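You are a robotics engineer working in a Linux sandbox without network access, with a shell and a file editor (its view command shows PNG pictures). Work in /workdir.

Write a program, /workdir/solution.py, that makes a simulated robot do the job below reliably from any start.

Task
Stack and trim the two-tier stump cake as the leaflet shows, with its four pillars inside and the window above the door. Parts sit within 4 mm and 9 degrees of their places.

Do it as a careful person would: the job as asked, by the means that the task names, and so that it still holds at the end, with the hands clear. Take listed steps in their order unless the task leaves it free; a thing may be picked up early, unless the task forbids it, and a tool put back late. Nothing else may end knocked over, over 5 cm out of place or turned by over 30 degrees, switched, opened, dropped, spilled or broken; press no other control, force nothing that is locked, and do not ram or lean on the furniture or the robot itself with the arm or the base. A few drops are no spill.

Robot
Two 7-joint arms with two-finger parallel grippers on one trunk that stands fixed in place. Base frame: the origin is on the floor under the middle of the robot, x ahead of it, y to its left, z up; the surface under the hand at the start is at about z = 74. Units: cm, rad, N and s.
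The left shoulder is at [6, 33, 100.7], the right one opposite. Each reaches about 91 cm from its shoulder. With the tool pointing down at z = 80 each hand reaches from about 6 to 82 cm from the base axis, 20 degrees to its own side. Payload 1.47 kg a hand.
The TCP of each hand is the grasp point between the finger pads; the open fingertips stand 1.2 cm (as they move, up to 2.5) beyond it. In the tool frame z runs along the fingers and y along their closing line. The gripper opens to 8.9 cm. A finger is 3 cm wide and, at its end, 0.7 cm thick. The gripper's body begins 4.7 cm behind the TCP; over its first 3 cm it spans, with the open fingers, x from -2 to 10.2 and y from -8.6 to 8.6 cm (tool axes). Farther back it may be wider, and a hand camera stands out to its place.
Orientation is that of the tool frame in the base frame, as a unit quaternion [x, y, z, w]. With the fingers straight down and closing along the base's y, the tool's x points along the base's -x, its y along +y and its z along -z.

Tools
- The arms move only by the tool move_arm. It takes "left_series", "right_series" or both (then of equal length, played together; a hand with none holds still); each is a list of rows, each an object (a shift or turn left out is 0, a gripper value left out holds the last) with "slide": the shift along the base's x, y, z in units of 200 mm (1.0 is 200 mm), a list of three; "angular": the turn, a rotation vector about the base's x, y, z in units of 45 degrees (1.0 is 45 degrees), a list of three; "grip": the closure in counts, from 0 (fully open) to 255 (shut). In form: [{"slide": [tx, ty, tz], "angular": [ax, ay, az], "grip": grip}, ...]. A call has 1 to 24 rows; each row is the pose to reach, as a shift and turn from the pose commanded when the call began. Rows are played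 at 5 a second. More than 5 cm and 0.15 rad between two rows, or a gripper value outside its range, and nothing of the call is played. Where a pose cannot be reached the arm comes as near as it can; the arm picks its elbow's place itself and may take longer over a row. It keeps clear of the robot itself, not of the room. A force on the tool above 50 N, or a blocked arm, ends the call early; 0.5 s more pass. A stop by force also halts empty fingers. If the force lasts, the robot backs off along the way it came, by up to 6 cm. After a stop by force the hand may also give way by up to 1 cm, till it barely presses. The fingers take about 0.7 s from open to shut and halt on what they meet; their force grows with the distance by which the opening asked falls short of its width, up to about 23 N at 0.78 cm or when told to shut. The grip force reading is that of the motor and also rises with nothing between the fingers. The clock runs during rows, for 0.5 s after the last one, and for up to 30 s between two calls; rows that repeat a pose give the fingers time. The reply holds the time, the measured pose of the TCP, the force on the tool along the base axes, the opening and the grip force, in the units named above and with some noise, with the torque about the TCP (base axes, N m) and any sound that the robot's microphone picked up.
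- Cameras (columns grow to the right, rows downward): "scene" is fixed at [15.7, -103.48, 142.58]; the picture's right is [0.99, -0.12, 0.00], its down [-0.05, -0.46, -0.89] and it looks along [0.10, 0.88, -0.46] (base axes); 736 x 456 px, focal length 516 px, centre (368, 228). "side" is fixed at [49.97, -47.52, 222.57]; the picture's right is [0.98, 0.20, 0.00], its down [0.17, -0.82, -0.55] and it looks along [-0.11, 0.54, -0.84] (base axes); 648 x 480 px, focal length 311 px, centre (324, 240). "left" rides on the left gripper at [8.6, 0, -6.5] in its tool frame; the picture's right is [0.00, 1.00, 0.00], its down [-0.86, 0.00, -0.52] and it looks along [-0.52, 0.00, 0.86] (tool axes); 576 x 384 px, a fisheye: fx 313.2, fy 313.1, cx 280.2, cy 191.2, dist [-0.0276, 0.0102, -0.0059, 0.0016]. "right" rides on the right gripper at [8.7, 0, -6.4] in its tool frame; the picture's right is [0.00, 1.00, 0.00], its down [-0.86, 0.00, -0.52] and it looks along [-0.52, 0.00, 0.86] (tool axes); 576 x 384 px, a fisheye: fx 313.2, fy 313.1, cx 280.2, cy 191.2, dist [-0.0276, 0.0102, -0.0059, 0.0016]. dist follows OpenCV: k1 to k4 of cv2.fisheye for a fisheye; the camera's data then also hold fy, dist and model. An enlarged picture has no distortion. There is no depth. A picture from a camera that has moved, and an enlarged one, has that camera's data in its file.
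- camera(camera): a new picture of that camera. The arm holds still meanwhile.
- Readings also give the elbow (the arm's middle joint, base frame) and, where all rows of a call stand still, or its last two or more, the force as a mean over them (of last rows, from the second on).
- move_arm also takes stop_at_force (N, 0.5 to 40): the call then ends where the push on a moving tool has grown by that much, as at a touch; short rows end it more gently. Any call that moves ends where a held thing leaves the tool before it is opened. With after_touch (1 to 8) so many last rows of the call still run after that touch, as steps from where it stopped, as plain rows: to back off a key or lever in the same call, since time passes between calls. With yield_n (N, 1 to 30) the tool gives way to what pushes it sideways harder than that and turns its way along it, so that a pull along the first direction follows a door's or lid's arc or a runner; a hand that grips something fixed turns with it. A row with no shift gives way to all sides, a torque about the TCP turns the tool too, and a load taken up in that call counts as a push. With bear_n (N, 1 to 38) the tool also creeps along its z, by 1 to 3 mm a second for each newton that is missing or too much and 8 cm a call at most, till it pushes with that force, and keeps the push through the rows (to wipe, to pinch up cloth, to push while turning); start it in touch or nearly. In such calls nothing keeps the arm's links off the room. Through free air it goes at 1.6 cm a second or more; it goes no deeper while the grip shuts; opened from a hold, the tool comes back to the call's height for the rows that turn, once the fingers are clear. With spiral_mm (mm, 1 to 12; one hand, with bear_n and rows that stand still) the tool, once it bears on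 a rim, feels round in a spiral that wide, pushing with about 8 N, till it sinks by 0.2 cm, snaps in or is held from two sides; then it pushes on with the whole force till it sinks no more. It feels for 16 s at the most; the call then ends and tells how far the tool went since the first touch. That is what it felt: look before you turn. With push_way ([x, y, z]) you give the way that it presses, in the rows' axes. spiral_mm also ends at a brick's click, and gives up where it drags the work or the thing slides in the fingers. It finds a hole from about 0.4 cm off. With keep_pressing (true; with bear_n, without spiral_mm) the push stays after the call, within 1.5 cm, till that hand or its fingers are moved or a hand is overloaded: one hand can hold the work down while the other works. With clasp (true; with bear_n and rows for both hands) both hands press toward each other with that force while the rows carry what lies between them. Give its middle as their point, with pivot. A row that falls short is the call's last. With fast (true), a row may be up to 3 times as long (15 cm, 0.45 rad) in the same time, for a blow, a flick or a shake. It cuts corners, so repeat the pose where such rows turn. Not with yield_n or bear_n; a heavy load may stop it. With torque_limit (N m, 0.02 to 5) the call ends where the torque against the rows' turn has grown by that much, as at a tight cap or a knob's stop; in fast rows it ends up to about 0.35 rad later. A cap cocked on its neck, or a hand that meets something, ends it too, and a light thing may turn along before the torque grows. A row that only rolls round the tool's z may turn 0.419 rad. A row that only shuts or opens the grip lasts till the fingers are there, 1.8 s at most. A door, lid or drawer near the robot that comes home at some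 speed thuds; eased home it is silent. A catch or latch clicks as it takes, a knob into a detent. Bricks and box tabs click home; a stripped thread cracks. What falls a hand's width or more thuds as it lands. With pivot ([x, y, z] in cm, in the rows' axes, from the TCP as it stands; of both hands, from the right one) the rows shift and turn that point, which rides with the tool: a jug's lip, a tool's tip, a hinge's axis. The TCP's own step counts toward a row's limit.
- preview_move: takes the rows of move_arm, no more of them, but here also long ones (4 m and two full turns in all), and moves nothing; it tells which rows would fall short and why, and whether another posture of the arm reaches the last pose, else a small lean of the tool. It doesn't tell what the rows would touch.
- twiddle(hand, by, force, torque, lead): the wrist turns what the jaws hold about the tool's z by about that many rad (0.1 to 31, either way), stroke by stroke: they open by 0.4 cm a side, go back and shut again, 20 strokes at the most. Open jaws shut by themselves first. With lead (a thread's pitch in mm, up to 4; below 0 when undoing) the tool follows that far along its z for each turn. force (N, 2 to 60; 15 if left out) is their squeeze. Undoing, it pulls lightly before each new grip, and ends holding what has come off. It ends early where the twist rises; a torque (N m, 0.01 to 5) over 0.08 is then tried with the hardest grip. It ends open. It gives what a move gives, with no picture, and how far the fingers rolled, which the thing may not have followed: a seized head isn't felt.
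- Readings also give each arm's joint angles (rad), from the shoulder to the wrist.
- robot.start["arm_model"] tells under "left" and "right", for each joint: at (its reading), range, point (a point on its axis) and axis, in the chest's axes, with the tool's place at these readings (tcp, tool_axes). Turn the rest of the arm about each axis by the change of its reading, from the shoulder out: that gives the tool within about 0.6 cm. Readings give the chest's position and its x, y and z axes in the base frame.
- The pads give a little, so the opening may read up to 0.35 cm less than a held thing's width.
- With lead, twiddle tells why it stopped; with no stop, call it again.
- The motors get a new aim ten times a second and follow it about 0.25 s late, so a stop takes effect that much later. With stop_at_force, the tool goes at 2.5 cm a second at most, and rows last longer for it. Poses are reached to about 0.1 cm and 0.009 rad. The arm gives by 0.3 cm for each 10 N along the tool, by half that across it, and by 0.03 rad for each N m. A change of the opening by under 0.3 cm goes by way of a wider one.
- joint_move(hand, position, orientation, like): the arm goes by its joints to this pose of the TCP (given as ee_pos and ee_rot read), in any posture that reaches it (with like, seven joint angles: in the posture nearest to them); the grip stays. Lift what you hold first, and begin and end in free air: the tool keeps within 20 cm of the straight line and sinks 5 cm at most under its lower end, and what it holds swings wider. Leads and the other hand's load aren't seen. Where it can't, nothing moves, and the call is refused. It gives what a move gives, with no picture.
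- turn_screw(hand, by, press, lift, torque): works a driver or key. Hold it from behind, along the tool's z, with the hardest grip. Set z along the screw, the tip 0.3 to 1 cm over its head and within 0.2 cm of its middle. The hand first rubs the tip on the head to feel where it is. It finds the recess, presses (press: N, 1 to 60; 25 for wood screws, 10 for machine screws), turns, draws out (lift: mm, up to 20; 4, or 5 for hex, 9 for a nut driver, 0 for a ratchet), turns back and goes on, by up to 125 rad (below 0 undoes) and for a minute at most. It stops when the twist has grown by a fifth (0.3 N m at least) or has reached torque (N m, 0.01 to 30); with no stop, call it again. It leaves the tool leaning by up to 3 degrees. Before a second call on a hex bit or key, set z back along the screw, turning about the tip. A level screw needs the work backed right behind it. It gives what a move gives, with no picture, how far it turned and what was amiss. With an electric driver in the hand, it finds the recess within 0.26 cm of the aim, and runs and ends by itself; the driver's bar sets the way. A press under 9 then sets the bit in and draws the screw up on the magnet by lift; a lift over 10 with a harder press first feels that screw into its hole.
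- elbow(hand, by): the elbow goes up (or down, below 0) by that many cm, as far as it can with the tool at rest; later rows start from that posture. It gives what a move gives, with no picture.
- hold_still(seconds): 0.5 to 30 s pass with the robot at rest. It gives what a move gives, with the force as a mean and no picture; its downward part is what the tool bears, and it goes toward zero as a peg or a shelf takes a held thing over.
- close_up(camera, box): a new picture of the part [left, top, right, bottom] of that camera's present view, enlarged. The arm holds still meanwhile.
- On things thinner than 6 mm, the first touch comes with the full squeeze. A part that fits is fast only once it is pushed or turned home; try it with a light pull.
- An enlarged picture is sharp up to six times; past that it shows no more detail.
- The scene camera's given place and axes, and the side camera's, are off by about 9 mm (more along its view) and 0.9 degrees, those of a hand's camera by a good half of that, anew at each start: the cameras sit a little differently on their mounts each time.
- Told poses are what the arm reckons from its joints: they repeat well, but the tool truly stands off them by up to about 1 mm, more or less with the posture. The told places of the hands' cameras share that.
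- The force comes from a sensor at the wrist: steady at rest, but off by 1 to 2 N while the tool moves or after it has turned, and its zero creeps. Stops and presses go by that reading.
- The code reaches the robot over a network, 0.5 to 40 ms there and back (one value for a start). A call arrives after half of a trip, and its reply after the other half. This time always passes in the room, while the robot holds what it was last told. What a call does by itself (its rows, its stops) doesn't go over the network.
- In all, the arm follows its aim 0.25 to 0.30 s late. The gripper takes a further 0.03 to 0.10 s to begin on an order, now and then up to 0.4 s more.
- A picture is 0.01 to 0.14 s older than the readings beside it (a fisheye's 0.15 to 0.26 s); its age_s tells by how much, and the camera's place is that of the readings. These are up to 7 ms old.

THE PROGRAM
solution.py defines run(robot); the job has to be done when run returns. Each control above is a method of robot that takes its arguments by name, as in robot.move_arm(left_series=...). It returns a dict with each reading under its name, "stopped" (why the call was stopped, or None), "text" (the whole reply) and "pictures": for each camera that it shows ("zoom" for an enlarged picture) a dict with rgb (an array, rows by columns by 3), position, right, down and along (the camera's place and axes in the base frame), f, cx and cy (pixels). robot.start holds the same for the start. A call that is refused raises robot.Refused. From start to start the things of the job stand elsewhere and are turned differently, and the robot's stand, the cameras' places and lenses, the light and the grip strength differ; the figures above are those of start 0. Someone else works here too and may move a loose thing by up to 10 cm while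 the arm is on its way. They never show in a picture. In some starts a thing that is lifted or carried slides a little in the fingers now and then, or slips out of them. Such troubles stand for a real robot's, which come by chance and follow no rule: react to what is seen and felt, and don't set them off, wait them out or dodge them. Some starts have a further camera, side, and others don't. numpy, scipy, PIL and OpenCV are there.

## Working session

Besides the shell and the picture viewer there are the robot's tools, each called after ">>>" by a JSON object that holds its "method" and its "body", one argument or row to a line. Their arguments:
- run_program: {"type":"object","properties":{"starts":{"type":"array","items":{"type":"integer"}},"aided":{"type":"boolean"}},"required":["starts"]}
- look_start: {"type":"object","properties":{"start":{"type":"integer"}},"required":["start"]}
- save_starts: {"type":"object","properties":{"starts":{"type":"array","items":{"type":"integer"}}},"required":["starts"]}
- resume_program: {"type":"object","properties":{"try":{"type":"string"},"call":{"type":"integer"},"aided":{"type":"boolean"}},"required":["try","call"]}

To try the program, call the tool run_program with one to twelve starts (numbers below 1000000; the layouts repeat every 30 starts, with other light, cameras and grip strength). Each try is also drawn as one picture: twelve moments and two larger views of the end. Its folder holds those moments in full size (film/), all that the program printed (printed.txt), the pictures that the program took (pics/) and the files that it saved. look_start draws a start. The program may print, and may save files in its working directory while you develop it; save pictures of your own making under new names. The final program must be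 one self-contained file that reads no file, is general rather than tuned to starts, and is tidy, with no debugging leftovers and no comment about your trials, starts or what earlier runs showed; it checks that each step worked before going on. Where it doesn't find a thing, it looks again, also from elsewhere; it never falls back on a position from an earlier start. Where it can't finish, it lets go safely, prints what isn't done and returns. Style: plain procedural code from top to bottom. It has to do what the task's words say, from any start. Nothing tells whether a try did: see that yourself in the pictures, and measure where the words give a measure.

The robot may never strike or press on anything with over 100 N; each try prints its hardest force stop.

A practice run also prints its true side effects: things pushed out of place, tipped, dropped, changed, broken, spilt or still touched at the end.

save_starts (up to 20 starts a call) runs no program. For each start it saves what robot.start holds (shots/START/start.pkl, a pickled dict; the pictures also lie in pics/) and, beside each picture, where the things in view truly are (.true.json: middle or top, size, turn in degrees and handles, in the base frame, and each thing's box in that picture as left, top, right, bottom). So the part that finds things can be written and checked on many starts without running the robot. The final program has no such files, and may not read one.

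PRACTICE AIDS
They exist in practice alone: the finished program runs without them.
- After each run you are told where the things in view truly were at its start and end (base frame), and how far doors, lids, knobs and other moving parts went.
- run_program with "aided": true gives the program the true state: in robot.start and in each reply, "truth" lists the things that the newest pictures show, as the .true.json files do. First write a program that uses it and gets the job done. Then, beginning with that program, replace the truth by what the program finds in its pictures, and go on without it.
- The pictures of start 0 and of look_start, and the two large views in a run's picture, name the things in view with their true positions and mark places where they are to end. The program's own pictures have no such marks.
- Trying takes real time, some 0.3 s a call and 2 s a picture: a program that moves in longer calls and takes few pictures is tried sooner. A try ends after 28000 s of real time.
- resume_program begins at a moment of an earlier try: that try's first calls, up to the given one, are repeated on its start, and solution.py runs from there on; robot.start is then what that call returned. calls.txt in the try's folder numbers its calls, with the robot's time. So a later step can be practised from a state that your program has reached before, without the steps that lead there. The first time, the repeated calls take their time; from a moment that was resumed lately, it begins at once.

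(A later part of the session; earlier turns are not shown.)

```bash
cd /workdir/dev; wc -l src/*.py; cat build.sh; cat src/a_base.py
```

```text
  219 src/a_base.py
  214 src/b_vision.py
  307 src/c_arm.py
  351 src/d_find.py
  545 src/e_task.py
 1636 total
#!/bin/bash
cd /workdir/dev
if [ "$1" = final ]; then cat src/*.py > ../solution.py; else cat src/*.py wrap.py $1 > ../solution.py; fi
python3 -m py_compile ../solution.py && wc -l ../solution.py
"""Stack and trim the two-tier stump cake.

The hand cameras are calibrated on the cake's holes. Each part is then found by its colour,
measured by fitting its outline, gripped, measured again in the fingers, felt into its hole
or slot and checked in a picture. Units are cm, N and degrees; joint angles are in rad.
A pose is a 4 x 4 matrix, a shape is a list of convex solids.
"""
import itertools
import math

import cv2
import numpy as np
from numpy.linalg import inv, norm
from scipy import ndimage
from scipy.optimize import least_squares
from scipy.spatial import ConvexHull
from scipy.spatial.transform import Rotation

HANDS = ("right", "left")
state = {}


# ---------------------------------------------------------------- poses and solids

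def shift(x=0.0, y=0.0, z=0.0):
    pose = np.eye(4)
    pose[:3, 3] = x, y, z
    return pose


def turn(x=0.0, y=0.0, z=0.0):
    """The pose that turns by a rotation vector."""
    pose = np.eye(4)
    pose[:3, :3] = cv2.Rodrigues(np.radians([x, y, z], dtype=float))[0]
    return pose


def turn_of(pose):
    return np.degrees(Rotation.from_matrix(pose[..., :3, :3]).as_rotvec())


def motion(six):
    return shift(*six[:3]) @ turn(*six[3:6])


def apply(pose, points):
    return np.asarray(points, float) @ pose[:3, :3].T + pose[:3, 3]


def tilt_of(pose):
    return math.degrees(math.acos(np.clip(pose[2, 2], -1, 1)))


def heading_of(pose):
    return math.degrees(math.atan2(pose[1, 0], pose[0, 0]))


def aim(heading, pitch=0.0, roll=0.0):
    """Fingers down, the camera looking toward heading, the fingers leaning that way by pitch."""
    return turn(z=heading) @ turn(y=-pitch) @ turn(x=roll) @ np.diag([-1.0, 1, -1, 1])


def box(xs, ys, zs):
    return np.array(list(itertools.product(xs, ys, zs)), float)


def lathe(profile, x=0.0, y=0.0, sides=24):
    """Corners of a round body, from (radius, height) pairs."""
    angles = np.arange(sides) * 2 * math.pi / sides
    return np.array([(x + r * math.cos(a), y + r * math.sin(a), z) for r, z in profile for a in angles])


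def shelf(half_width, half_depth, middle, layers):
    """Corners of an elliptic plate that is cut off at y = 0, from (height, inset) pairs."""
    cut = math.asin(-middle / half_depth)
    return np.array([((half_width - inset) * math.cos(a), middle + (half_depth - inset) * math.sin(a), z)
                     for a in np.linspace(math.pi - cut, 2 * math.pi + cut, 20) for z, inset in layers])


def arch(layers):
    """Corners of the door's round-topped plate, from (depth, inset) pairs."""
    return np.array([corner for y, inset in layers for a in np.linspace(0, math.pi, 11)
                     for corner in (((1.78 - inset) * math.cos(a), y, z)
                                    for z in (inset - 2.71, 0.69 + (1.78 - inset) * math.sin(a)))])


def solid(colour, *corners, sharp=True):
    """A convex solid. The outline of a sharp one is exact enough to be fitted to pictures."""
    corners = np.vstack(corners)
    middle = (corners.min(0) + corners.max(0)) / 2
    return dict(colour=colour, corners=corners, sharp=sharp, middle=middle,
                size=norm(corners - middle, axis=1).max(),
                planes=np.unique(ConvexHull(corners).equations.round(5), axis=0))


def hole(x, y, z, radius):
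    return solid("dark", lathe([(radius, z), (radius, z + 0.005)], x, y))


def moved(piece, change):
    return solid(piece["colour"], apply(change, piece["corners"]), sharp=piece["sharp"])


def placed(shape, pose):
    return [(pose, piece) for piece in shape]


def cast(bodies, eye, rays):
    """For each ray, the index of the first of the placed solids that it meets, and how far away."""
    first, far = np.full(len(rays), -1), np.full(len(rays), np.inf)
    for index, (pose, piece) in enumerate(bodies):
        origin = (eye - pose[:3, 3]) @ pose[:3, :3]
        to_middle = piece["middle"] - origin
        along = rays @ (pose[:3, :3] @ to_middle)
        near = np.flatnonzero(along ** 2 > to_middle @ to_middle - piece["size"] ** 2)
        if len(near):
            normals, offsets = piece["planes"][:, :3], piece["planes"][:, 3]
            slope = rays[near] @ (pose[:3, :3] @ normals.T) + 1e-12
            meet = -(normals @ origin + offsets) / slope
            enter = np.where(slope < 0, meet, -np.inf).max(1)
            hit = (enter > 0) & (enter < far[near]) & (enter < np.where(slope > 0, meet, np.inf).min(1))
            first[near[hit]], far[near[hit]] = index, enter[hit]
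    return first, far


def clearance(points, bodies, radii=0.0, enough=4.0):
    """The least distance, up to enough, between some points or balls and the placed solids."""
    least = enough
    radii = np.broadcast_to(radii, len(points))
    low, high = (points - radii[:, None]).min(0), (points + radii[:, None]).max(0)
    for pose, piece in bodies:
        middle = pose[:3, :3] @ piece["middle"] + pose[:3, 3]
        if norm(middle - np.clip(middle, low, high)) > piece["size"] + least:
            continue
        near = ((points - middle) ** 2).sum(1) < (piece["size"] + max(least, 0) + radii) ** 2
        if near.any():
            local = (points[near] - pose[:3, 3]) @ pose[:3, :3]
            outside = (local @ piece["planes"][:, :3].T + piece["planes"][:, 3]).max(1)
            least = min(least, (outside - radii[near]).min())
    return least


def skin(piece, spacing):
    """Points spread over the surface of a solid."""
    found = [piece["corners"]]
    for a, b, c in piece["corners"][ConvexHull(piece["corners"]).simplices]:
        n = math.ceil(2 * max(norm(a - b), norm(b - c), norm(c - a)) / spacing)
        found.append([a + (b - a) * i / n + (c - a) * j / n for i in range(n + 1) for j in range(n + 1 - i)])
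    found = np.vstack(found)
    first = np.unique(np.floor(found / spacing), axis=0, return_index=True)[1]
    return found[np.union1d(first, np.arange(len(piece["corners"])))]


# ---------------------------------------------------------------- shapes of the things

CAKE_HEIGHT = 10.2
PILLAR_HOLES = [(-2.103, 4.208), (2.103, 4.208), (-2.103, 0.0), (2.103, 0.0)]
TOADSTOOL_HOLES = [(-5.205, -5.413), (5.011, -5.611)]
CAKE_HOLES = [(x, y, 0) for x, y in PILLAR_HOLES + TOADSTOOL_HOLES]
CANDLE_HOLES = [(0.0, -1.4), (-2.4, 0.4), (2.4, 0.4)]
DOOR_SLOT = shift(0, -9.3, -6.2)
FUNGUS_SLOTS = [turn(z=angle) @ shift(0, -radius, height)
                for angle, radius, height in ((68.0, 9.35, -6.06), (45.5, 9.3, -3.33), (-45.5, 9.22, -3.87))]
TIER_SEAT = shift(0, 2.104, 0.15)
TIER_HEIGHT = 6.3
RACK_PLACES = {"pillar": [(x, 2.8) for x in (-7.8, -2.6, 2.6, 7.8)], "candle": [(x, -2.8) for x in (-3.0, 1.0, 5.0)]}
RACK_FLOOR, RACK_TOP = 0.5, 2.8

TAB = [solid("plain", box((-0.78, 0.78), (0, 2.32), zs), box((-0.48, 0.48), (2.78,), zs), sharp=sharp)
       for zs, sharp in (((0.21, 0.23), True), ((-0.21, 0.21), False), ((-0.23, -0.21), True))]
SHAPES = {
    "cake": [solid("plain", lathe([(9.35, -9), (9.35, 0)], sides=40), sharp=False),
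             solid("plain", lathe([(13, -CAKE_HEIGHT), (13, -9)], sides=48), sharp=False)]
    + [hole(x, y, 0, 1.09) for x, y in PILLAR_HOLES] + [hole(x, y, 0, 0.46) for x, y in TOADSTOOL_HOLES],
    "tier": [solid("white", lathe([(6, 0.28), (6, 0.3)], sides=64)),
             solid("plain", lathe([(6, 0), (6, 0.28)], sides=32), sharp=False),
             solid("plain", lathe([(4.47, 0.3), (4.47, TIER_HEIGHT)], sides=32), sharp=False)]
    + [hole(x, y, TIER_HEIGHT, 0.625) for x, y in CANDLE_HOLES],
    "pillar": [solid("white", lathe([(0.8, 0), (0.9, 0.1), (0.9, 9.05), (0.8, 9.15)])),
               hole(0, 0, 9.15, 0.68), hole(0, 0, -0.005, 0.68)],
    "candle": [solid("yellow", lathe([(0.33, 0), (0.45, 0.3), (0.45, 7.0), (0.25, 7.5)], sides=16)),
               solid("plain", lathe([(0.07, 7.5), (0.07, 8.25)], sides=6))],
    "door": [solid("teal", arch(((0, 0.06), (-0.06, 0), (-0.94, 0), (-1, 0.06)))),
             solid("plain", box((-1.95, 1.95), (-2.72, -1.06), (-2.7, -2.07)))] + TAB,
    "fungus": [solid("orange", shelf(1.9, 1.43, -1.01, ((0.61, 0), (0.74, 0)))),
               solid("rust", shelf(1.06, 0.8, -0.56, ((0.74, 0), (0.88, 0)))),
               solid("plain", shelf(2.38, 1.79, -1.27, ((-0.55, 0.05), (-0.5, 0), (0.48, 0), (0.61, 0.13))))] + TAB,
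    "toadstool": [solid("red", lathe([(1.38, 2.19), (1.61, 2.44), (1.58, 2.89), (1.39, 3.39), (0.89, 3.79), (0.1, 3.93)])),
                  solid("white", lathe([(0.81, 0), (0.86, 0.5), (0.62, 2.19)], sides=16)),
                  solid("plain", lathe([(0.06, -2.13), (0.28, -1.71), (0.28, 0)], sides=12))],
    "rack": [solid("plain", box((-11.5, 11.5), (-5, 5), (0, RACK_TOP)))],
    "ring": [solid("plain", lathe([(4.3, 0), (4.3, 4)]), sharp=False)],
    "room": [solid("table", box((-60, 20), (-150, 150), (-5, 0))),
             solid("wall", box((19.5, 25), (-150, 150), (0, 100))),
             solid("wall", box((0, 20), (-21.5, 21.5), (0,)), box((18.3, 20), (-21.5, 21.5), (27,)))],
}

FULL_OPEN = 8.88
FINGER = [solid("hand", box((-1.55, 1.55), (0, 0.85), (0,)), box((-1.55, 1.55), (0, 1.55), (-1.6, -4.1))),
          solid("hand", box((-1.45, 1.45), (0, 1.9), (-4.1,)), box((-1.45, 1.45), (0, 4.4), (-8.3, -9.5)))]
PALM = [solid("hand", box((-2.3, 2.3), (-5, 5), (-4.7,)), box((-3.8, 3.8), (-5.2, 5.2), (-9, -16))),
        solid("hand", box((7.2, 11), (-1.6, 1.6), (-10, -6.3)), box((3, 8), (-1.6, 1.6), (-13,))),
        solid("hand", box((-5.8, -3), (-1.7, 1.7), (-12.2, -7.8)))]
FINGER_SKIN = np.vstack([skin(FINGER[0], 0.6), skin(FINGER[1], 1.3)])
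PALM_SKIN = np.vstack([skin(piece, 1.6) for piece in PALM])
LENS = np.array([[0, -0.8562, -0.5167, 8.65], [1, 0, 0, 0], [0, -0.5167, 0.8562, -6.45], [0, 0, 0, 1]])


def fingertip(opening):
    """How far the fingertips stand beyond the TCP: they swing on links."""
    return math.sqrt(5.5 ** 2 - (3.5465 - (FULL_OPEN - opening) / 2) ** 2) - 3.004


def finger_poses(opening):
    return [turn(z=side) @ shift(0, opening / 2, fingertip(opening)) for side in (0, 180)]


def hand_skin(opening):
    return np.vstack([PALM_SKIN] + [apply(pose, FINGER_SKIN) for pose in finger_poses(opening)])
```

```bash
cd /workdir/dev; cat src/b_vision.py src/c_arm.py
```

```text
# ---------------------------------------------------------------- pictures

# Ranges of log red/green, log green/blue (both against the table's) and log brightness.
COLOURS = {
    "red": ((0.37, 2.0), (-0.50, 0.02), (-2.5, 2.0)),
    "orange": ((0.16, 0.50), (-0.28, 0.50), (-0.9, 2.0)),
    "rust": ((0.11, 0.50), (-0.52, -0.28), (-1.0, 2.0)),
    "teal": ((-1.50, -0.20), (-0.50, -0.02), (-2.5, 2.0)),
    "yellow": ((-0.03, 0.17), (0.24, 1.20), (-1.0, 2.0)),
    "moss": ((-0.50, -0.12), (0.08, 0.90), (-1.5, 2.0)),
    "white": ((-0.22, -0.04), (-0.38, -0.10), (-0.65, 2.0)),
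}
# Sheen washes these out along slanted tracks: their second range is of green/blue less so much of red/green.
SLANTS = {"orange": 1.4, "rust": 1.4}


def project(pic, points):
    x, y, z = np.moveaxis((np.asarray(points, float) - pic["pose"][:3, 3]) @ pic["pose"][:3, :3], -1, 0)
    if pic["dist"] is None:
        gain = 1 / np.maximum(z, 1e-3)
    else:
        radius = np.hypot(x, y) + 1e-9
        angle = np.arctan2(radius, z)
        gain = angle * np.polyval(pic["dist"], angle ** 2) / radius
    return np.stack([x * gain, y * gain], -1) * pic["f"] + pic["centre"]


def rays_of(pic, pixels):
    flat = (np.asarray(pixels, float) - pic["centre"]) / pic["f"]
    radius = norm(flat, axis=-1, keepdims=True) + 1e-9
    angle = np.arctan(radius)
    if pic["dist"] is not None:
        for _ in range(6):
            angle = radius / np.polyval(pic["dist"], angle ** 2)
    return np.concatenate([flat / radius * np.sin(angle), np.cos(angle)], -1) @ pic["pose"][:3, :3].T


def sample(image, pixels, outside=0.0):
    pixels = np.clip(pixels, -1e4, 1e4).astype(np.float32)
    return cv2.remap(image, pixels[..., 0], pixels[..., 1], cv2.INTER_LINEAR,
                     borderMode=cv2.BORDER_CONSTANT, borderValue=(outside,) * 3)


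def within(pic, pixels, border=2):
    return ((pixels > border) & (pixels < np.array(pic["rgb"].shape[1::-1]) - 1 - border)).all(-1)


def tints(rgb):
    red, green, blue = np.moveaxis(np.log(rgb + 8), -1, 0)
    bright = np.log(rgb.mean(-1) + 8)
    return np.stack([red - green, green - blue, bright - np.percentile(bright, 65)], -1).astype(np.float32)


def likeness(pic, colour, shaded=False):
    """How much each pixel has a colour, from 0 to 1. With shaded, its brightness doesn't count."""
    if (colour, shaded) not in pic:
        tint = tints(pic["rgb"]) - state["table tint"][pic["hand"]]
        tint[..., 1] -= SLANTS.get(colour, 0) * tint[..., 0]
        low, high = np.array(COLOURS[colour]).T
        inside = np.minimum(tint - low, high - tint) / (0.06, 0.08, 0.3) + 0.5
        pic[colour, shaded] = inside.clip(0, 1)[..., :2 if shaded else 3].prod(-1).astype(np.float32)
    return pic[colour, shaded]


def read_picture(hand, raw):
    """A camera's new picture with its calibrated pose and the hand's own fingers as they stand."""
    told, tool, joints = np.eye(4), tool_of(hand), joints_of(hand)
    told[:3] = np.array([raw["right"], raw["down"], raw["along"], raw["position"]], float).T
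    told[:3, :3] = Rotation.from_matrix(told[:3, :3]).as_matrix()
    fisheye = raw.get("dist") is not None and np.any(raw["dist"])
    return dict(hand=hand, told=told, joints=joints, pose=drift(hand, joints, state["bias"][hand]) @ told @ state["mount"][hand],
                rgb=cv2.GaussianBlur(np.asarray(raw["rgb"], np.float32), (0, 0), 0.6 if fisheye else 1.0),
                f=np.array([raw["f"], raw.get("fy", raw["f"]) if fisheye else raw["f"]]),
                centre=np.array([raw["cx"], raw["cy"]]) - 0.5,
                dist=np.r_[raw["dist"][::-1], 1.0] if fisheye else None,
                fingers=[body for pose in finger_poses(opening_of(hand)) for body in placed(FINGER, tool @ pose)]
                + placed(PALM[:1], tool))


def table_tint(pic):
    """The commonest tint of the surface in front of a hand camera."""
    xs, ys = np.meshgrid(np.arange(0, 28, 0.5), np.arange(-30, 30, 0.5))
    pixels = project(pic, np.stack([xs + pic["pose"][0, 3], ys + pic["pose"][1, 3], xs * 0 + state["table"]], -1))
    seen = sample(tints(pic["rgb"]), pixels)[within(pic, pixels)]
    seen = seen[seen[:, 2] > -0.5, :2]
    tint = np.median(seen[seen[:, 1] > np.percentile(seen[:, 1], 30)], axis=0)
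    for width in (0.08, 0.05, 0.04):
        tint = np.median(seen[norm(seen - tint, axis=1) < width], axis=0)
    return np.r_[tint, 0.0]


# ---------------------------------------------------------------- fitting a shape to pictures

def outline(pic, shape, pose, others):
    """Points on the visible outlines of a shape, their outward normals in the picture, their solids."""
    scale = pic["f"][0] / norm(apply(pose, shape[0]["middle"]) - pic["pose"][:3, 3])
    points, normals, owners = [], [], []
    for index, piece in enumerate(shape):
        if piece["sharp"]:
            flat = project(pic, apply(pose, piece["corners"]))
            ring = cv2.convexHull(flat.astype(np.float32), returnPoints=False)[:, 0]
            sides = flat[np.roll(ring, -1)] - flat[ring]
            lengths = norm(sides, axis=1) + 1e-9
            at = np.linspace(0, lengths.sum(), int(np.clip(lengths.sum() / scale / 0.16, 12, 200)), endpoint=False)
            side = np.searchsorted(np.cumsum(lengths), at, side="right")
            rest = ((np.cumsum(lengths)[side] - at) / lengths[side])[:, None]
            points.append(piece["corners"][ring[side]] * rest + piece["corners"][np.roll(ring, -1)[side]] * (1 - rest))
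            normals.append(sides[side, ::-1] * (1, -1) / lengths[side, None])
            owners.append(np.full(len(at), index))
    points, normals, owners = np.vstack(points), np.vstack(normals), np.concatenate(owners)
    pixels, eye = project(pic, apply(pose, points)), pic["pose"][:3, 3]
    bodies = placed(shape, pose) + others + pic["fingers"]
    inner = cast(bodies, eye, rays_of(pic, pixels - normals * 0.04 * scale))[0]
    outer, outer_far = cast(bodies, eye, rays_of(pic, pixels + normals * 0.1 * scale))
    hidden = (outer >= len(shape)) & (outer_far < norm(apply(pose, points) - eye, axis=1) - 0.5)
    keep = (inner == owners) & (outer != owners) & ~hidden & within(pic, pixels, 4)
    return points[keep], normals[keep], owners[keep], scale


def find_edges(pic, shape, pose, others, reach):
    """For each outline point, the picture's best edge within reach along its normal, and its strength."""
    points, normals, owners, scale = outline(pic, shape, pose, others)
    if not len(points):
        return None
    pixels = project(pic, apply(pose, points))
    blur = max(1.0, reach * scale / 14)
    gap, span = round(2.5 * blur), max(reach * scale, 2.0)
    steps = np.arange(-math.ceil(span) - gap, math.ceil(span) + gap + 1)
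    lines = pixels[:, None] + normals[:, None] * steps[:, None]
    beside = normals[:, None, ::-1] * (1, -1) * max(1.0, 0.04 * scale)
    rgb = sum(sample(pic["rgb"], lines + k * beside) for k in (-1, 0, 1)) / 3
    rise = ndimage.gaussian_filter1d(rgb, blur, axis=1, order=1, mode="nearest")
    slope = norm(rise, axis=2)
    contrast = slope * (blur + 1) * 2.5 / (rgb.mean(2) + 25) * within(pic, lines, gap)
    worth = contrast / (contrast + 0.15)
    for index in np.unique(owners):
        mine, colour = owners == index, shape[index]["colour"]
        if colour == "dark":
            worth[mine] *= np.where(rise[mine].sum(2) > 0, 1, 0.1)
        elif colour in COLOURS:
            like = ndimage.gaussian_filter1d(sample(likeness(pic, colour, True), lines[mine]), blur, axis=1)
            worth[mine] *= (0.25 + 0.75 * np.roll(like, gap, 1)) * (1 - 0.6 * np.roll(like, -gap, 1))
    worth *= (slope >= np.roll(slope, 1, 1)) & (slope >= np.roll(slope, -1, 1)) & (abs(steps) <= span)
    best = (worth * np.exp(-0.7 * (steps / span) ** 2)).argmax(1).clip(1, len(steps) - 2)
    before, peak, after = (slope[np.arange(len(best)), best + k] for k in (-1, 0, 1))
    where = steps[best] + (0.5 * (before - after) / np.minimum(before - 2 * peak + after, -1e-6)).clip(-0.5, 0.5)
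    return dict(pic=pic, points=points, normals=normals / scale, found=pixels + normals * where[:, None],
                worth=worth[np.arange(len(best)), best])


def misfit(edges, world):
    return ((project(edges["pic"], world) - edges["found"]) * edges["normals"]).sum(1)


def fit(pics, shape, pose, sigma, others=(), reach=0.6, axes=None):
    """Moves a pose till the shape's outline lies on the pictures' edges.

    sigma tells how far the pose may be off along and about the given axes (else its own).
    Returns the pose and the share of the visible outline that has an edge.
    """
    axes = pose if axes is None else axes
    start, six, stiff = inv(axes) @ pose, np.zeros(6), 1 / np.array(sigma, float) ** 2
    reaches = [max(0.12, reach * 0.68 ** k) for k in range(math.ceil(math.log(reach / 0.12) / 0.385) + 2)]
    for reach in reaches:
        seen = [edges for pic in pics if (edges := find_edges(pic, shape, pose, list(others), reach))]
        if not seen:
            return pose, 0.0
        trust = min(1, 30 / sum(len(edges["points"]) for edges in seen)) / (0.02 + 0.15 * reach) ** 2
        for _ in range(4):
            normal, push = np.diag(stiff), -stiff * six
            for edges in seen:
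                world = apply(pose, edges["points"])
                error = misfit(edges, world)
                slope = np.stack([misfit(edges, world + 0.01 * axis) - error for axis in axes[:3, :3].T], 1) / 0.01
                rows = np.hstack([slope, np.radians(np.cross(apply(inv(axes), world) - six[:3], slope))])
                weight = trust * edges["worth"] / (1 + (error / (0.3 * reach)) ** 2)
                normal += rows.T @ (rows * weight[:, None])
                push -= rows.T @ (error * weight)
            step = np.linalg.solve(normal, push)
            six = np.r_[six[:3] + step[:3], turn_of(turn(*step[3:]) @ turn(*six[3:]))]
            pose = axes @ motion(six) @ start
    good = np.concatenate([(abs(misfit(e, apply(pose, e["points"]))) < 0.07) * np.minimum(1, e["worth"] / 0.25)
                           for e in seen])
    return pose, good.sum() / max(len(good), 20)


def best_fit(pics, shape, pose, sigma, others, axes, starts):
    """Fits from the given pose and, if that is poor, from some (shift, turn) starts around it."""
    best, handicap = fit(pics, shape, pose, sigma, others, 0.6, axes), 0.08
    for start in starts if best[1] < 0.85 else ():
        other = fit(pics, shape, axes @ motion(start) @ inv(axes) @ pose, sigma, others, 0.6, axes)
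        if other[1] > best[1] + handicap:
            best, handicap = other, 0.0
    return best


def colour_match(pics, shape, pose, others=(), around=None):
    """Overlap, from 0 to 1, of the pixels that have the shape's colours and those that should."""
    corners = apply(pose, np.vstack([piece["corners"] for piece in shape]))
    both = either = 1e-6
    for pic in pics:
        flat = project(pic, corners if around is None else around)
        xs, ys = np.meshgrid(*[np.linspace(low, high, 36) for low, high in zip(flat.min(0), flat.max(0))])
        pixels = np.stack([xs, ys], -1).reshape(1, -1, 2)
        first = cast(placed(shape, pose) + list(others) + pic["fingers"], pic["pose"][:3, 3], rays_of(pic, pixels[0]))[0]
        shown = (first < len(shape)) & within(pic, pixels[0])
        for colour in {piece["colour"] for piece in shape} & set(COLOURS):
            like = sample(likeness(pic, colour), pixels)[0] * shown
            should = np.isin(first, [i for i, piece in enumerate(shape) if piece["colour"] == colour]) & shown
            both += like[should].sum()
            either += should.sum() + (0 if colour == "white" else like[~should].sum())
    return both / either if either > 10 else 0.0


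# ---------------------------------------------------------------- the arms

def call(control, **arguments):
    reply = getattr(state["robot"], control)(**arguments)
    state["readings"].update(reply)
    return reply


def drift(hand, joints, bias):
    """The change from a hand's told pose to its true one, if its joints read off by some degrees."""
    true, told = forward(hand, np.array([joints + np.radians(bias), joints]))[0]
    return true @ inv(told)


def tool_of(hand):
    told = shift(*state["readings"][hand + "_ee_pos"])
    told[:3, :3] = Rotation.from_quat(state["readings"][hand + "_ee_rot"]).as_matrix()
    return drift(hand, joints_of(hand), state["bias"][hand]) @ told


def joints_of(hand):
    return np.array(state["readings"][hand + "_joint angles"], float)


def opening_of(hand):
    return float(np.clip(state["readings"][hand + "_opening"], 0, FULL_OPEN))


def read_arm(start, hand):
    """The arm's joints as screws in the base frame."""
    model, chest = start["arm_model"][hand], shift(*start["chest position"])
    chest[:3, :3] = np.transpose(start["chest axes"])
    axes = np.array(model["axis"]) @ chest[:3, :3].T
    axes /= norm(axes, axis=1, keepdims=True)
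    points, screws, tool = apply(chest, model["point"]), np.zeros((7, 4, 4)), shift(*model["tcp"])
    screws[:, :3, :3] = [np.cross(np.eye(3), axis) for axis in axes]
    screws[:, :3, 3] = np.cross(points, axes)
    tool[:3, :3] = Rotation.from_matrix(np.transpose(model["tool_axes"])).as_matrix()
    return dict(axes=axes, points=points, screws=screws, tool=chest @ tool,
                at=np.array(model["at"]), limits=np.array(model["range"]).T)


def forward(hand, joints):
    """Tool poses, joint places and joint axes for rows of joint angles."""
    arm = state["arm"][hand]
    pose, points, axes = np.tile(np.eye(4), (len(joints), 1, 1)), [], []
    for k, screw in enumerate(arm["screws"]):
        points.append(pose[:, :3, :3] @ arm["points"][k] + pose[:, :3, 3])
        axes.append(pose[:, :3, :3] @ arm["axes"][k])
        angle = (joints[:, k] - arm["at"][k])[:, None, None]
        pose = pose @ (np.eye(4) + np.sin(angle) * screw + (1 - np.cos(angle)) * (screw @ screw))
    return pose @ arm["tool"], np.stack(points, 1), np.stack(axes, 1)


def postures(hand, poses, like=None):
    """Elbow-up joint angles for tool poses, and how awkward each is (infinite if out of reach)."""
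    arm, poses = state["arm"][hand], np.array(poses)
    low, high = arm["limits"]
    joints = np.tile([0, 0, 0, 1.8, 0, 1.5, 0] if like is None else like, (len(poses), 1))
    if like is None:
        wrist = poses[:, :3, 3] - 20 * poses[:, :3, 2] - arm["points"][0]
        joints[:, 0] = np.arctan2(wrist[:, 1], np.maximum(wrist[:, 0], 5)) * np.sign(arm["axes"][0, 2])
    rest, ease = joints.copy(), np.array([0.1, 0, 1, 0, 0.1, 0, 0])
    for step in range(36):
        tools, points, axes = forward(hand, joints)
        rolling = step > 12 or like is not None
        error = np.hstack([(poses[:, :3, 3] - tools[:, :3, 3]) / 30,
                           np.radians(turn_of(poses @ inv(tools))) if rolling
                           else np.cross(tools[:, :3, 2], poses[:, :3, 2])])
        if step == 12 and like is None:
            joints[:, 6] += np.radians(turn_of(poses @ inv(tools)) * axes[:, 6]).sum(1)
            joints[:, 6] = (joints[:, 6] + math.pi) % (2 * math.pi) - math.pi
            continue
        slopes = np.concatenate([np.cross(axes, tools[:, None, :3, 3] - points) / 30, axes], 2)
        inward = np.clip(joints, low + 0.35, high - 0.35) - joints
        firm = 1e4 if step > 20 else 300
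        normal = firm * slopes @ slopes.transpose(0, 2, 1) + np.eye(7) * (ease + 8 * (inward != 0) + 1.5)[:, None]
        push = firm * (slopes @ error[..., None])[..., 0] + ease * (rest - joints) + 8 * inward
        change = np.linalg.solve(normal, push[..., None])[..., 0]
        joints = joints + change / np.maximum(1, abs(change).max(1, keepdims=True) / 0.35)
    margin = np.minimum(joints - low, high - joints).min(1)
    agility = np.linalg.svd(slopes, compute_uv=False)[:, -1]
    cost = 0.5 * abs(joints[:, 2]) + 6 * np.maximum(0, 0.4 - margin) + 15 * np.maximum(0, 0.25 - agility)
    return joints, np.where((norm(error, axis=1) < 0.005) & (margin > 0.12) & (agility > 0.06), cost, np.inf)


def obstacles(*skip):
    """The solids of everything known, but for the given things and what is in a hand."""
    return [body for thing in state["things"] if thing["pose"] is not None and not thing["held"]
            and not any(thing is other for other in skip) for body in placed(thing["shape"], thing["pose"])]


def arm_clearance(hand, joints, bodies):
    """Least distance from the forearm and wrist, taken as rows of balls, to the solids."""
    tools, points, _ = forward(hand, np.atleast_2d(joints))
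    balls = [points[:, 3] + (points[:, 5] - points[:, 3]) * k for k in (0, 0.25, 0.5, 0.75, 1)]
    balls += [points[:, 6]] + [tools[:, :3, 3] - back * tools[:, :3, 2] for back in (17, 21, 25)]
    return clearance(np.vstack(balls), bodies, np.repeat([6.5] * 4 + [7.0, 5.0, 4.5, 4.5, 4.5], len(tools)))


def carried_skin(hand):
    """Points on a hand as it is now, and on what it holds, in the tool's frame."""
    held = [apply(thing["held"][1], skin(piece, 1.0)) for thing in load_of(hand) for piece in thing["shape"]]
    return np.vstack([hand_skin(opening_of(hand))] + held)


def between(start, end, spacing=2.0):
    """Poses along the straight move from one pose to another."""
    move, spin = end[:3, 3] - start[:3, 3], turn_of(end @ inv(start))
    count = max(1, math.ceil(norm(move) / spacing), math.ceil(norm(spin) / spacing / 4))
    return [shift(*(start[:3, 3] + move * k / count)) @ turn(*(spin * k / count)) @ shift(*-start[:3, 3]) @ start
            for k in range(count + 1)]


def all_clear(poses, points, bodies, margin):
    return all(clearance(apply(pose, points), bodies, enough=margin) >= margin for pose in poses)


def play(hand, rows, **options):
    """Plays rows of (shift, turn) from the present pose. False if a touch or anything else stopped them."""
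    rows = [dict(slide=(move / 20).tolist(), angular=(spin / 45).tolist()) for move, spin in rows]
    try:
        return not call("move_arm", **{hand + "_series": rows}, **options)["stopped"]
    except state["robot"].Refused:
        return False


def slide(hand, goal, step=4.0, guard=None, settle=0):
    """Moves the tool straight, step cm a row, and rests for some rows. False if it was stopped.

    With guard, it stops where it meets that force.
    """
    here = tool_of(hand)
    move, spin = goal[:3, 3] - here[:3, 3], turn_of(goal @ inv(here))
    count = max(1, math.ceil(norm(move) / step), math.ceil(norm(spin) / 7))
    for done in range(0, count, 20):
        shares = [k / count for k in range(1, min(20, count - done) + 1)]
        shares += shares[-1:] * (settle if done + 20 >= count else 0)
        if not play(hand, [(move * share, spin * share) for share in shares], **({"stop_at_force": guard} if guard else {})):
            return False
    return True


def set_opening(hand, opening):
    call("move_arm", **{hand + "_series": [{"grip": round(255 * (1 - np.clip(opening / FULL_OPEN, 0, 1)))}] * 2})


def load_of(hand):
    return [thing for thing in state["things"] if thing["held"] and thing["held"][0] == hand]


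def arrived(hand, goal):
    error = inv(goal) @ tool_of(hand)
    return norm(error[:3, 3]) < 0.4 and norm(turn_of(error)) < 2


def ways_out(hand, pose, joints, points, bodies):
    """The (length, pose, joints) of free places above a pose, some nearer the middle of the arm's reach."""
    inward, margin = np.clip(48 - pose[0, 3], -9, 9), min(1.5, clearance(apply(pose, points), bodies) - 0.3)
    moves = [(0, 0, 6), (0, 0, 12), (inward / 2, 0, 8), (0, 0, 19), (inward, 0, 19)]
    ends = [shift(*move) @ pose for move in moves]
    return [(0, pose, joints)] + [(norm(move), end, angles) for move, end, angles, cost
                                  in zip(moves, ends, *postures(hand, ends, joints))
                                  if cost < np.inf and all_clear(between(pose, end), points, bodies, margin)]


def stations(hand, first, last, length, angle):
    """Joint angles and tool poses on the way between two postures, at most length and angle apart."""
    path = np.linspace(first, last, 200)
    poses = forward(hand, path)[0]
    progress = np.cumsum(np.maximum(norm(np.diff(poses[:, :3, 3], axis=0), axis=1) / length,
                                    norm(turn_of(poses[1:] @ inv(poses[:-1])), axis=1) / angle))
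    marks = np.linspace(0, progress[-1], math.floor(progress[-1]) + 2)[1:]
    picks = 1 + np.searchsorted(progress, marks).clip(0, 198)
    return path[picks], poses[picks]


def glide(hand, first, last):
    """Leads the tool gently along the path that it takes between two postures."""
    poses = stations(hand, first, last, 2.5, 6)[1]
    for done in range(0, len(poses), 24):
        here = tool_of(hand)
        if not play(hand, [(pose[:3, 3] - here[:3, 3], turn_of(pose @ inv(here))) for pose in poses[done:done + 24]]):
            return False
    return True


def swing(hand, first, last):
    """Takes the arm by its joints between two postures, in hops so short that it keeps to that path."""
    for joints, pose in zip(*stations(hand, first, last, 32, 150)):
        try:
            if call("joint_move", hand=hand, position=pose[:3, 3].tolist(), like=joints.tolist(),
                    orientation=Rotation.from_matrix(pose[:3, :3]).as_quat().tolist())["stopped"]:
                return False
        except state["robot"].Refused:
            return glide(hand, joints_of(hand), last)
    return True


def free_move(hand, goal):
    """Takes the hand to a pose through free air, lifting it on the way as needed. False if it isn't there."""
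    here, points, step = tool_of(hand), carried_skin(hand), 2.0 if load_of(hand) else 4.0
    bodies = obstacles() + placed(PALM, tool_of(HANDS[1 - HANDS.index(hand)]))
    margin = min([1.5] + [clearance(apply(pose, points), bodies) - 0.3 for pose in (here, goal)])
    (joints,), (cost,) = postures(hand, [goal])
    if cost == np.inf:
        return False
    if abs(joints - joints_of(hand)).max() < 0.4 and all_clear(between(here, goal, 1.0), points, bodies, margin):
        if not slide(hand, goal, step, settle=2):
            return False
        if arrived(hand, goal):
            return True
    routes = itertools.product(ways_out(hand, tool_of(hand), joints_of(hand), points, bodies),
                               ways_out(hand, goal, joints, points, bodies))
    for (rise, up, first), (_, down, last) in sorted(routes, key=lambda route: route[0][0] + route[1][0]):
        path = np.linspace(first, last, 3 + int(abs(first - last).max() / 0.07))
        if arm_clearance(hand, path, bodies) > 1 and all_clear(forward(hand, path)[0], points, bodies, 2.5):
            return ((not rise or slide(hand, up, step)) and (glide if load_of(hand) else swing)(hand, first, last)
                    and norm((tool_of(hand) - down)[:3, 3]) < 2 and slide(hand, goal, step, settle=2) and arrived(hand, goal))
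    return False


def park(hand):
    """Takes an idle hand up to its own side, out of the other's way."""
    side = 1 if hand == "left" else -1
    spots = [shift(33, 50 * side, 112) @ aim(heading) for heading in (-40 * side, -90 * side, 180, 90 * side)]
    if norm(tool_of(hand)[:3, 3] - spots[0][:3, 3]) > 3:
        roll = abs(postures(hand, spots)[0][:, 6] - joints_of(hand)[6])
        any(free_move(hand, spots[k]) for k in np.argsort(roll))


def travel(hand, goal):
    park(HANDS[1 - HANDS.index(hand)])
    return free_move(hand, goal)


# ---------------------------------------------------------------- looking with a hand camera

def snap(hand):
    return read_picture(hand, call("camera", camera=hand)["pictures"][hand])


def zoom(hand, points):
    """An enlarged picture of some points, or a plain one if they don't fit into it."""
    view = dict(state["first"][hand], pose=tool_of(hand) @ LENS @ state["mount"][hand])
    size = np.array(view["rgb"].shape[1::-1])
    pixels = project(view, points).clip(0, size)
    side = max(96, np.ptp(pixels, axis=0).max() + 24)
    if side > size[1] - 20:
        return snap(hand)
    corner = ((pixels.min(0) + pixels.max(0) - side) / 2).clip(0, size - side)
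    reply = call("close_up", camera=hand, box=[int(v) for v in np.r_[corner, corner + side]])
    return read_picture(hand, reply["pictures"]["zoom"])


def corners_of(shape, pose, spread=0.0):
    corners = apply(pose, np.vstack([piece["corners"] for piece in shape]))
    return (corners[:, None] + box(*[(-spread, spread)] * 2, (0,))).reshape(-1, 3) if spread else corners


def viewpoint(target, distance, heading, pitch, roll=0.0, off=19.0):
    """The tool pose that shows a point from a distance, off degrees from the way the fingers point."""
    sight = np.array([-math.sin(math.radians(off)), 0, math.cos(math.radians(off))])
    return shift(*target) @ aim(heading, pitch, roll) @ shift(*(-distance * sight - LENS[:3, 3]))


def go_to_best(hands, choices):
    """Takes a hand to the cheapest of some (cost, pose) choices that is in free air. Returns that hand."""
    ranked, bodies = [], obstacles()
    for hand in hands:
        joints, costs = postures(hand, [pose for _, pose in choices])
        costs += 0.5 * abs(joints - joints_of(hand)).max(1) + [cost for cost, _ in choices]
        ranked += [(costs[k], hand, k, joints[k]) for k in np.flatnonzero(costs < np.inf)]
    tries = 0
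    for _, hand, k, joints in sorted(ranked, key=lambda entry: entry[0]):
        if all_clear([choices[k][1]], carried_skin(hand), bodies, 3) and arm_clearance(hand, joints, bodies) > 2:
            if travel(hand, choices[k][1]):
                return hand
            tries += 1
            if tries == 6:
                break
    return None


def view(hands, points, earlier=(), skip=(), like=None):
    """An enlarged picture of some points, from a free side that adds to the earlier pictures of them.

    With like, a hand that is turned as in that pose is preferred.
    """
    middle, bodies, choices = (points.min(0) + points.max(0)) / 2, obstacles(*skip), []
    nearest = max(19, 3 * norm(points - middle, axis=1).max())
    sights = [(middle - pic["pose"][:3, 3]) / norm(middle - pic["pose"][:3, 3]) for pic in earlier]
    probes = points[::max(1, len(points) // 24)]
    loads = [thing for thing in state["things"] if thing["held"]]
    for heading, pitch, farther in itertools.product(range(0, 360, 30), (-15, 5, 22), (0, 8, 16)):
        pose = viewpoint(middle, nearest + farther, heading, pitch, off=11 if loads else 19)
        eye = apply(pose, LENS[:3, 3])
        lengths = norm(probes - eye, axis=1)
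        load = [body for thing in loads for body in placed(thing["shape"], pose @ thing["held"][1])]
        hidden = np.mean(cast(bodies + load, eye, (probes - eye) / lengths[:, None])[1] < lengths - 1.5)
        apart = min([norm((middle - eye) / norm(middle - eye) - sight) for sight in sights], default=1)
        turned = 0 if like is None else norm(turn_of(pose @ inv(like))) / 25
        choices.append((8 * hidden + 6 * max(0, 0.7 - apart) + farther / 12 + abs(pitch - 5) / 30 + turned, pose))
    hand = go_to_best(hands, choices)
    return zoom(hand, points) if hand else None
```

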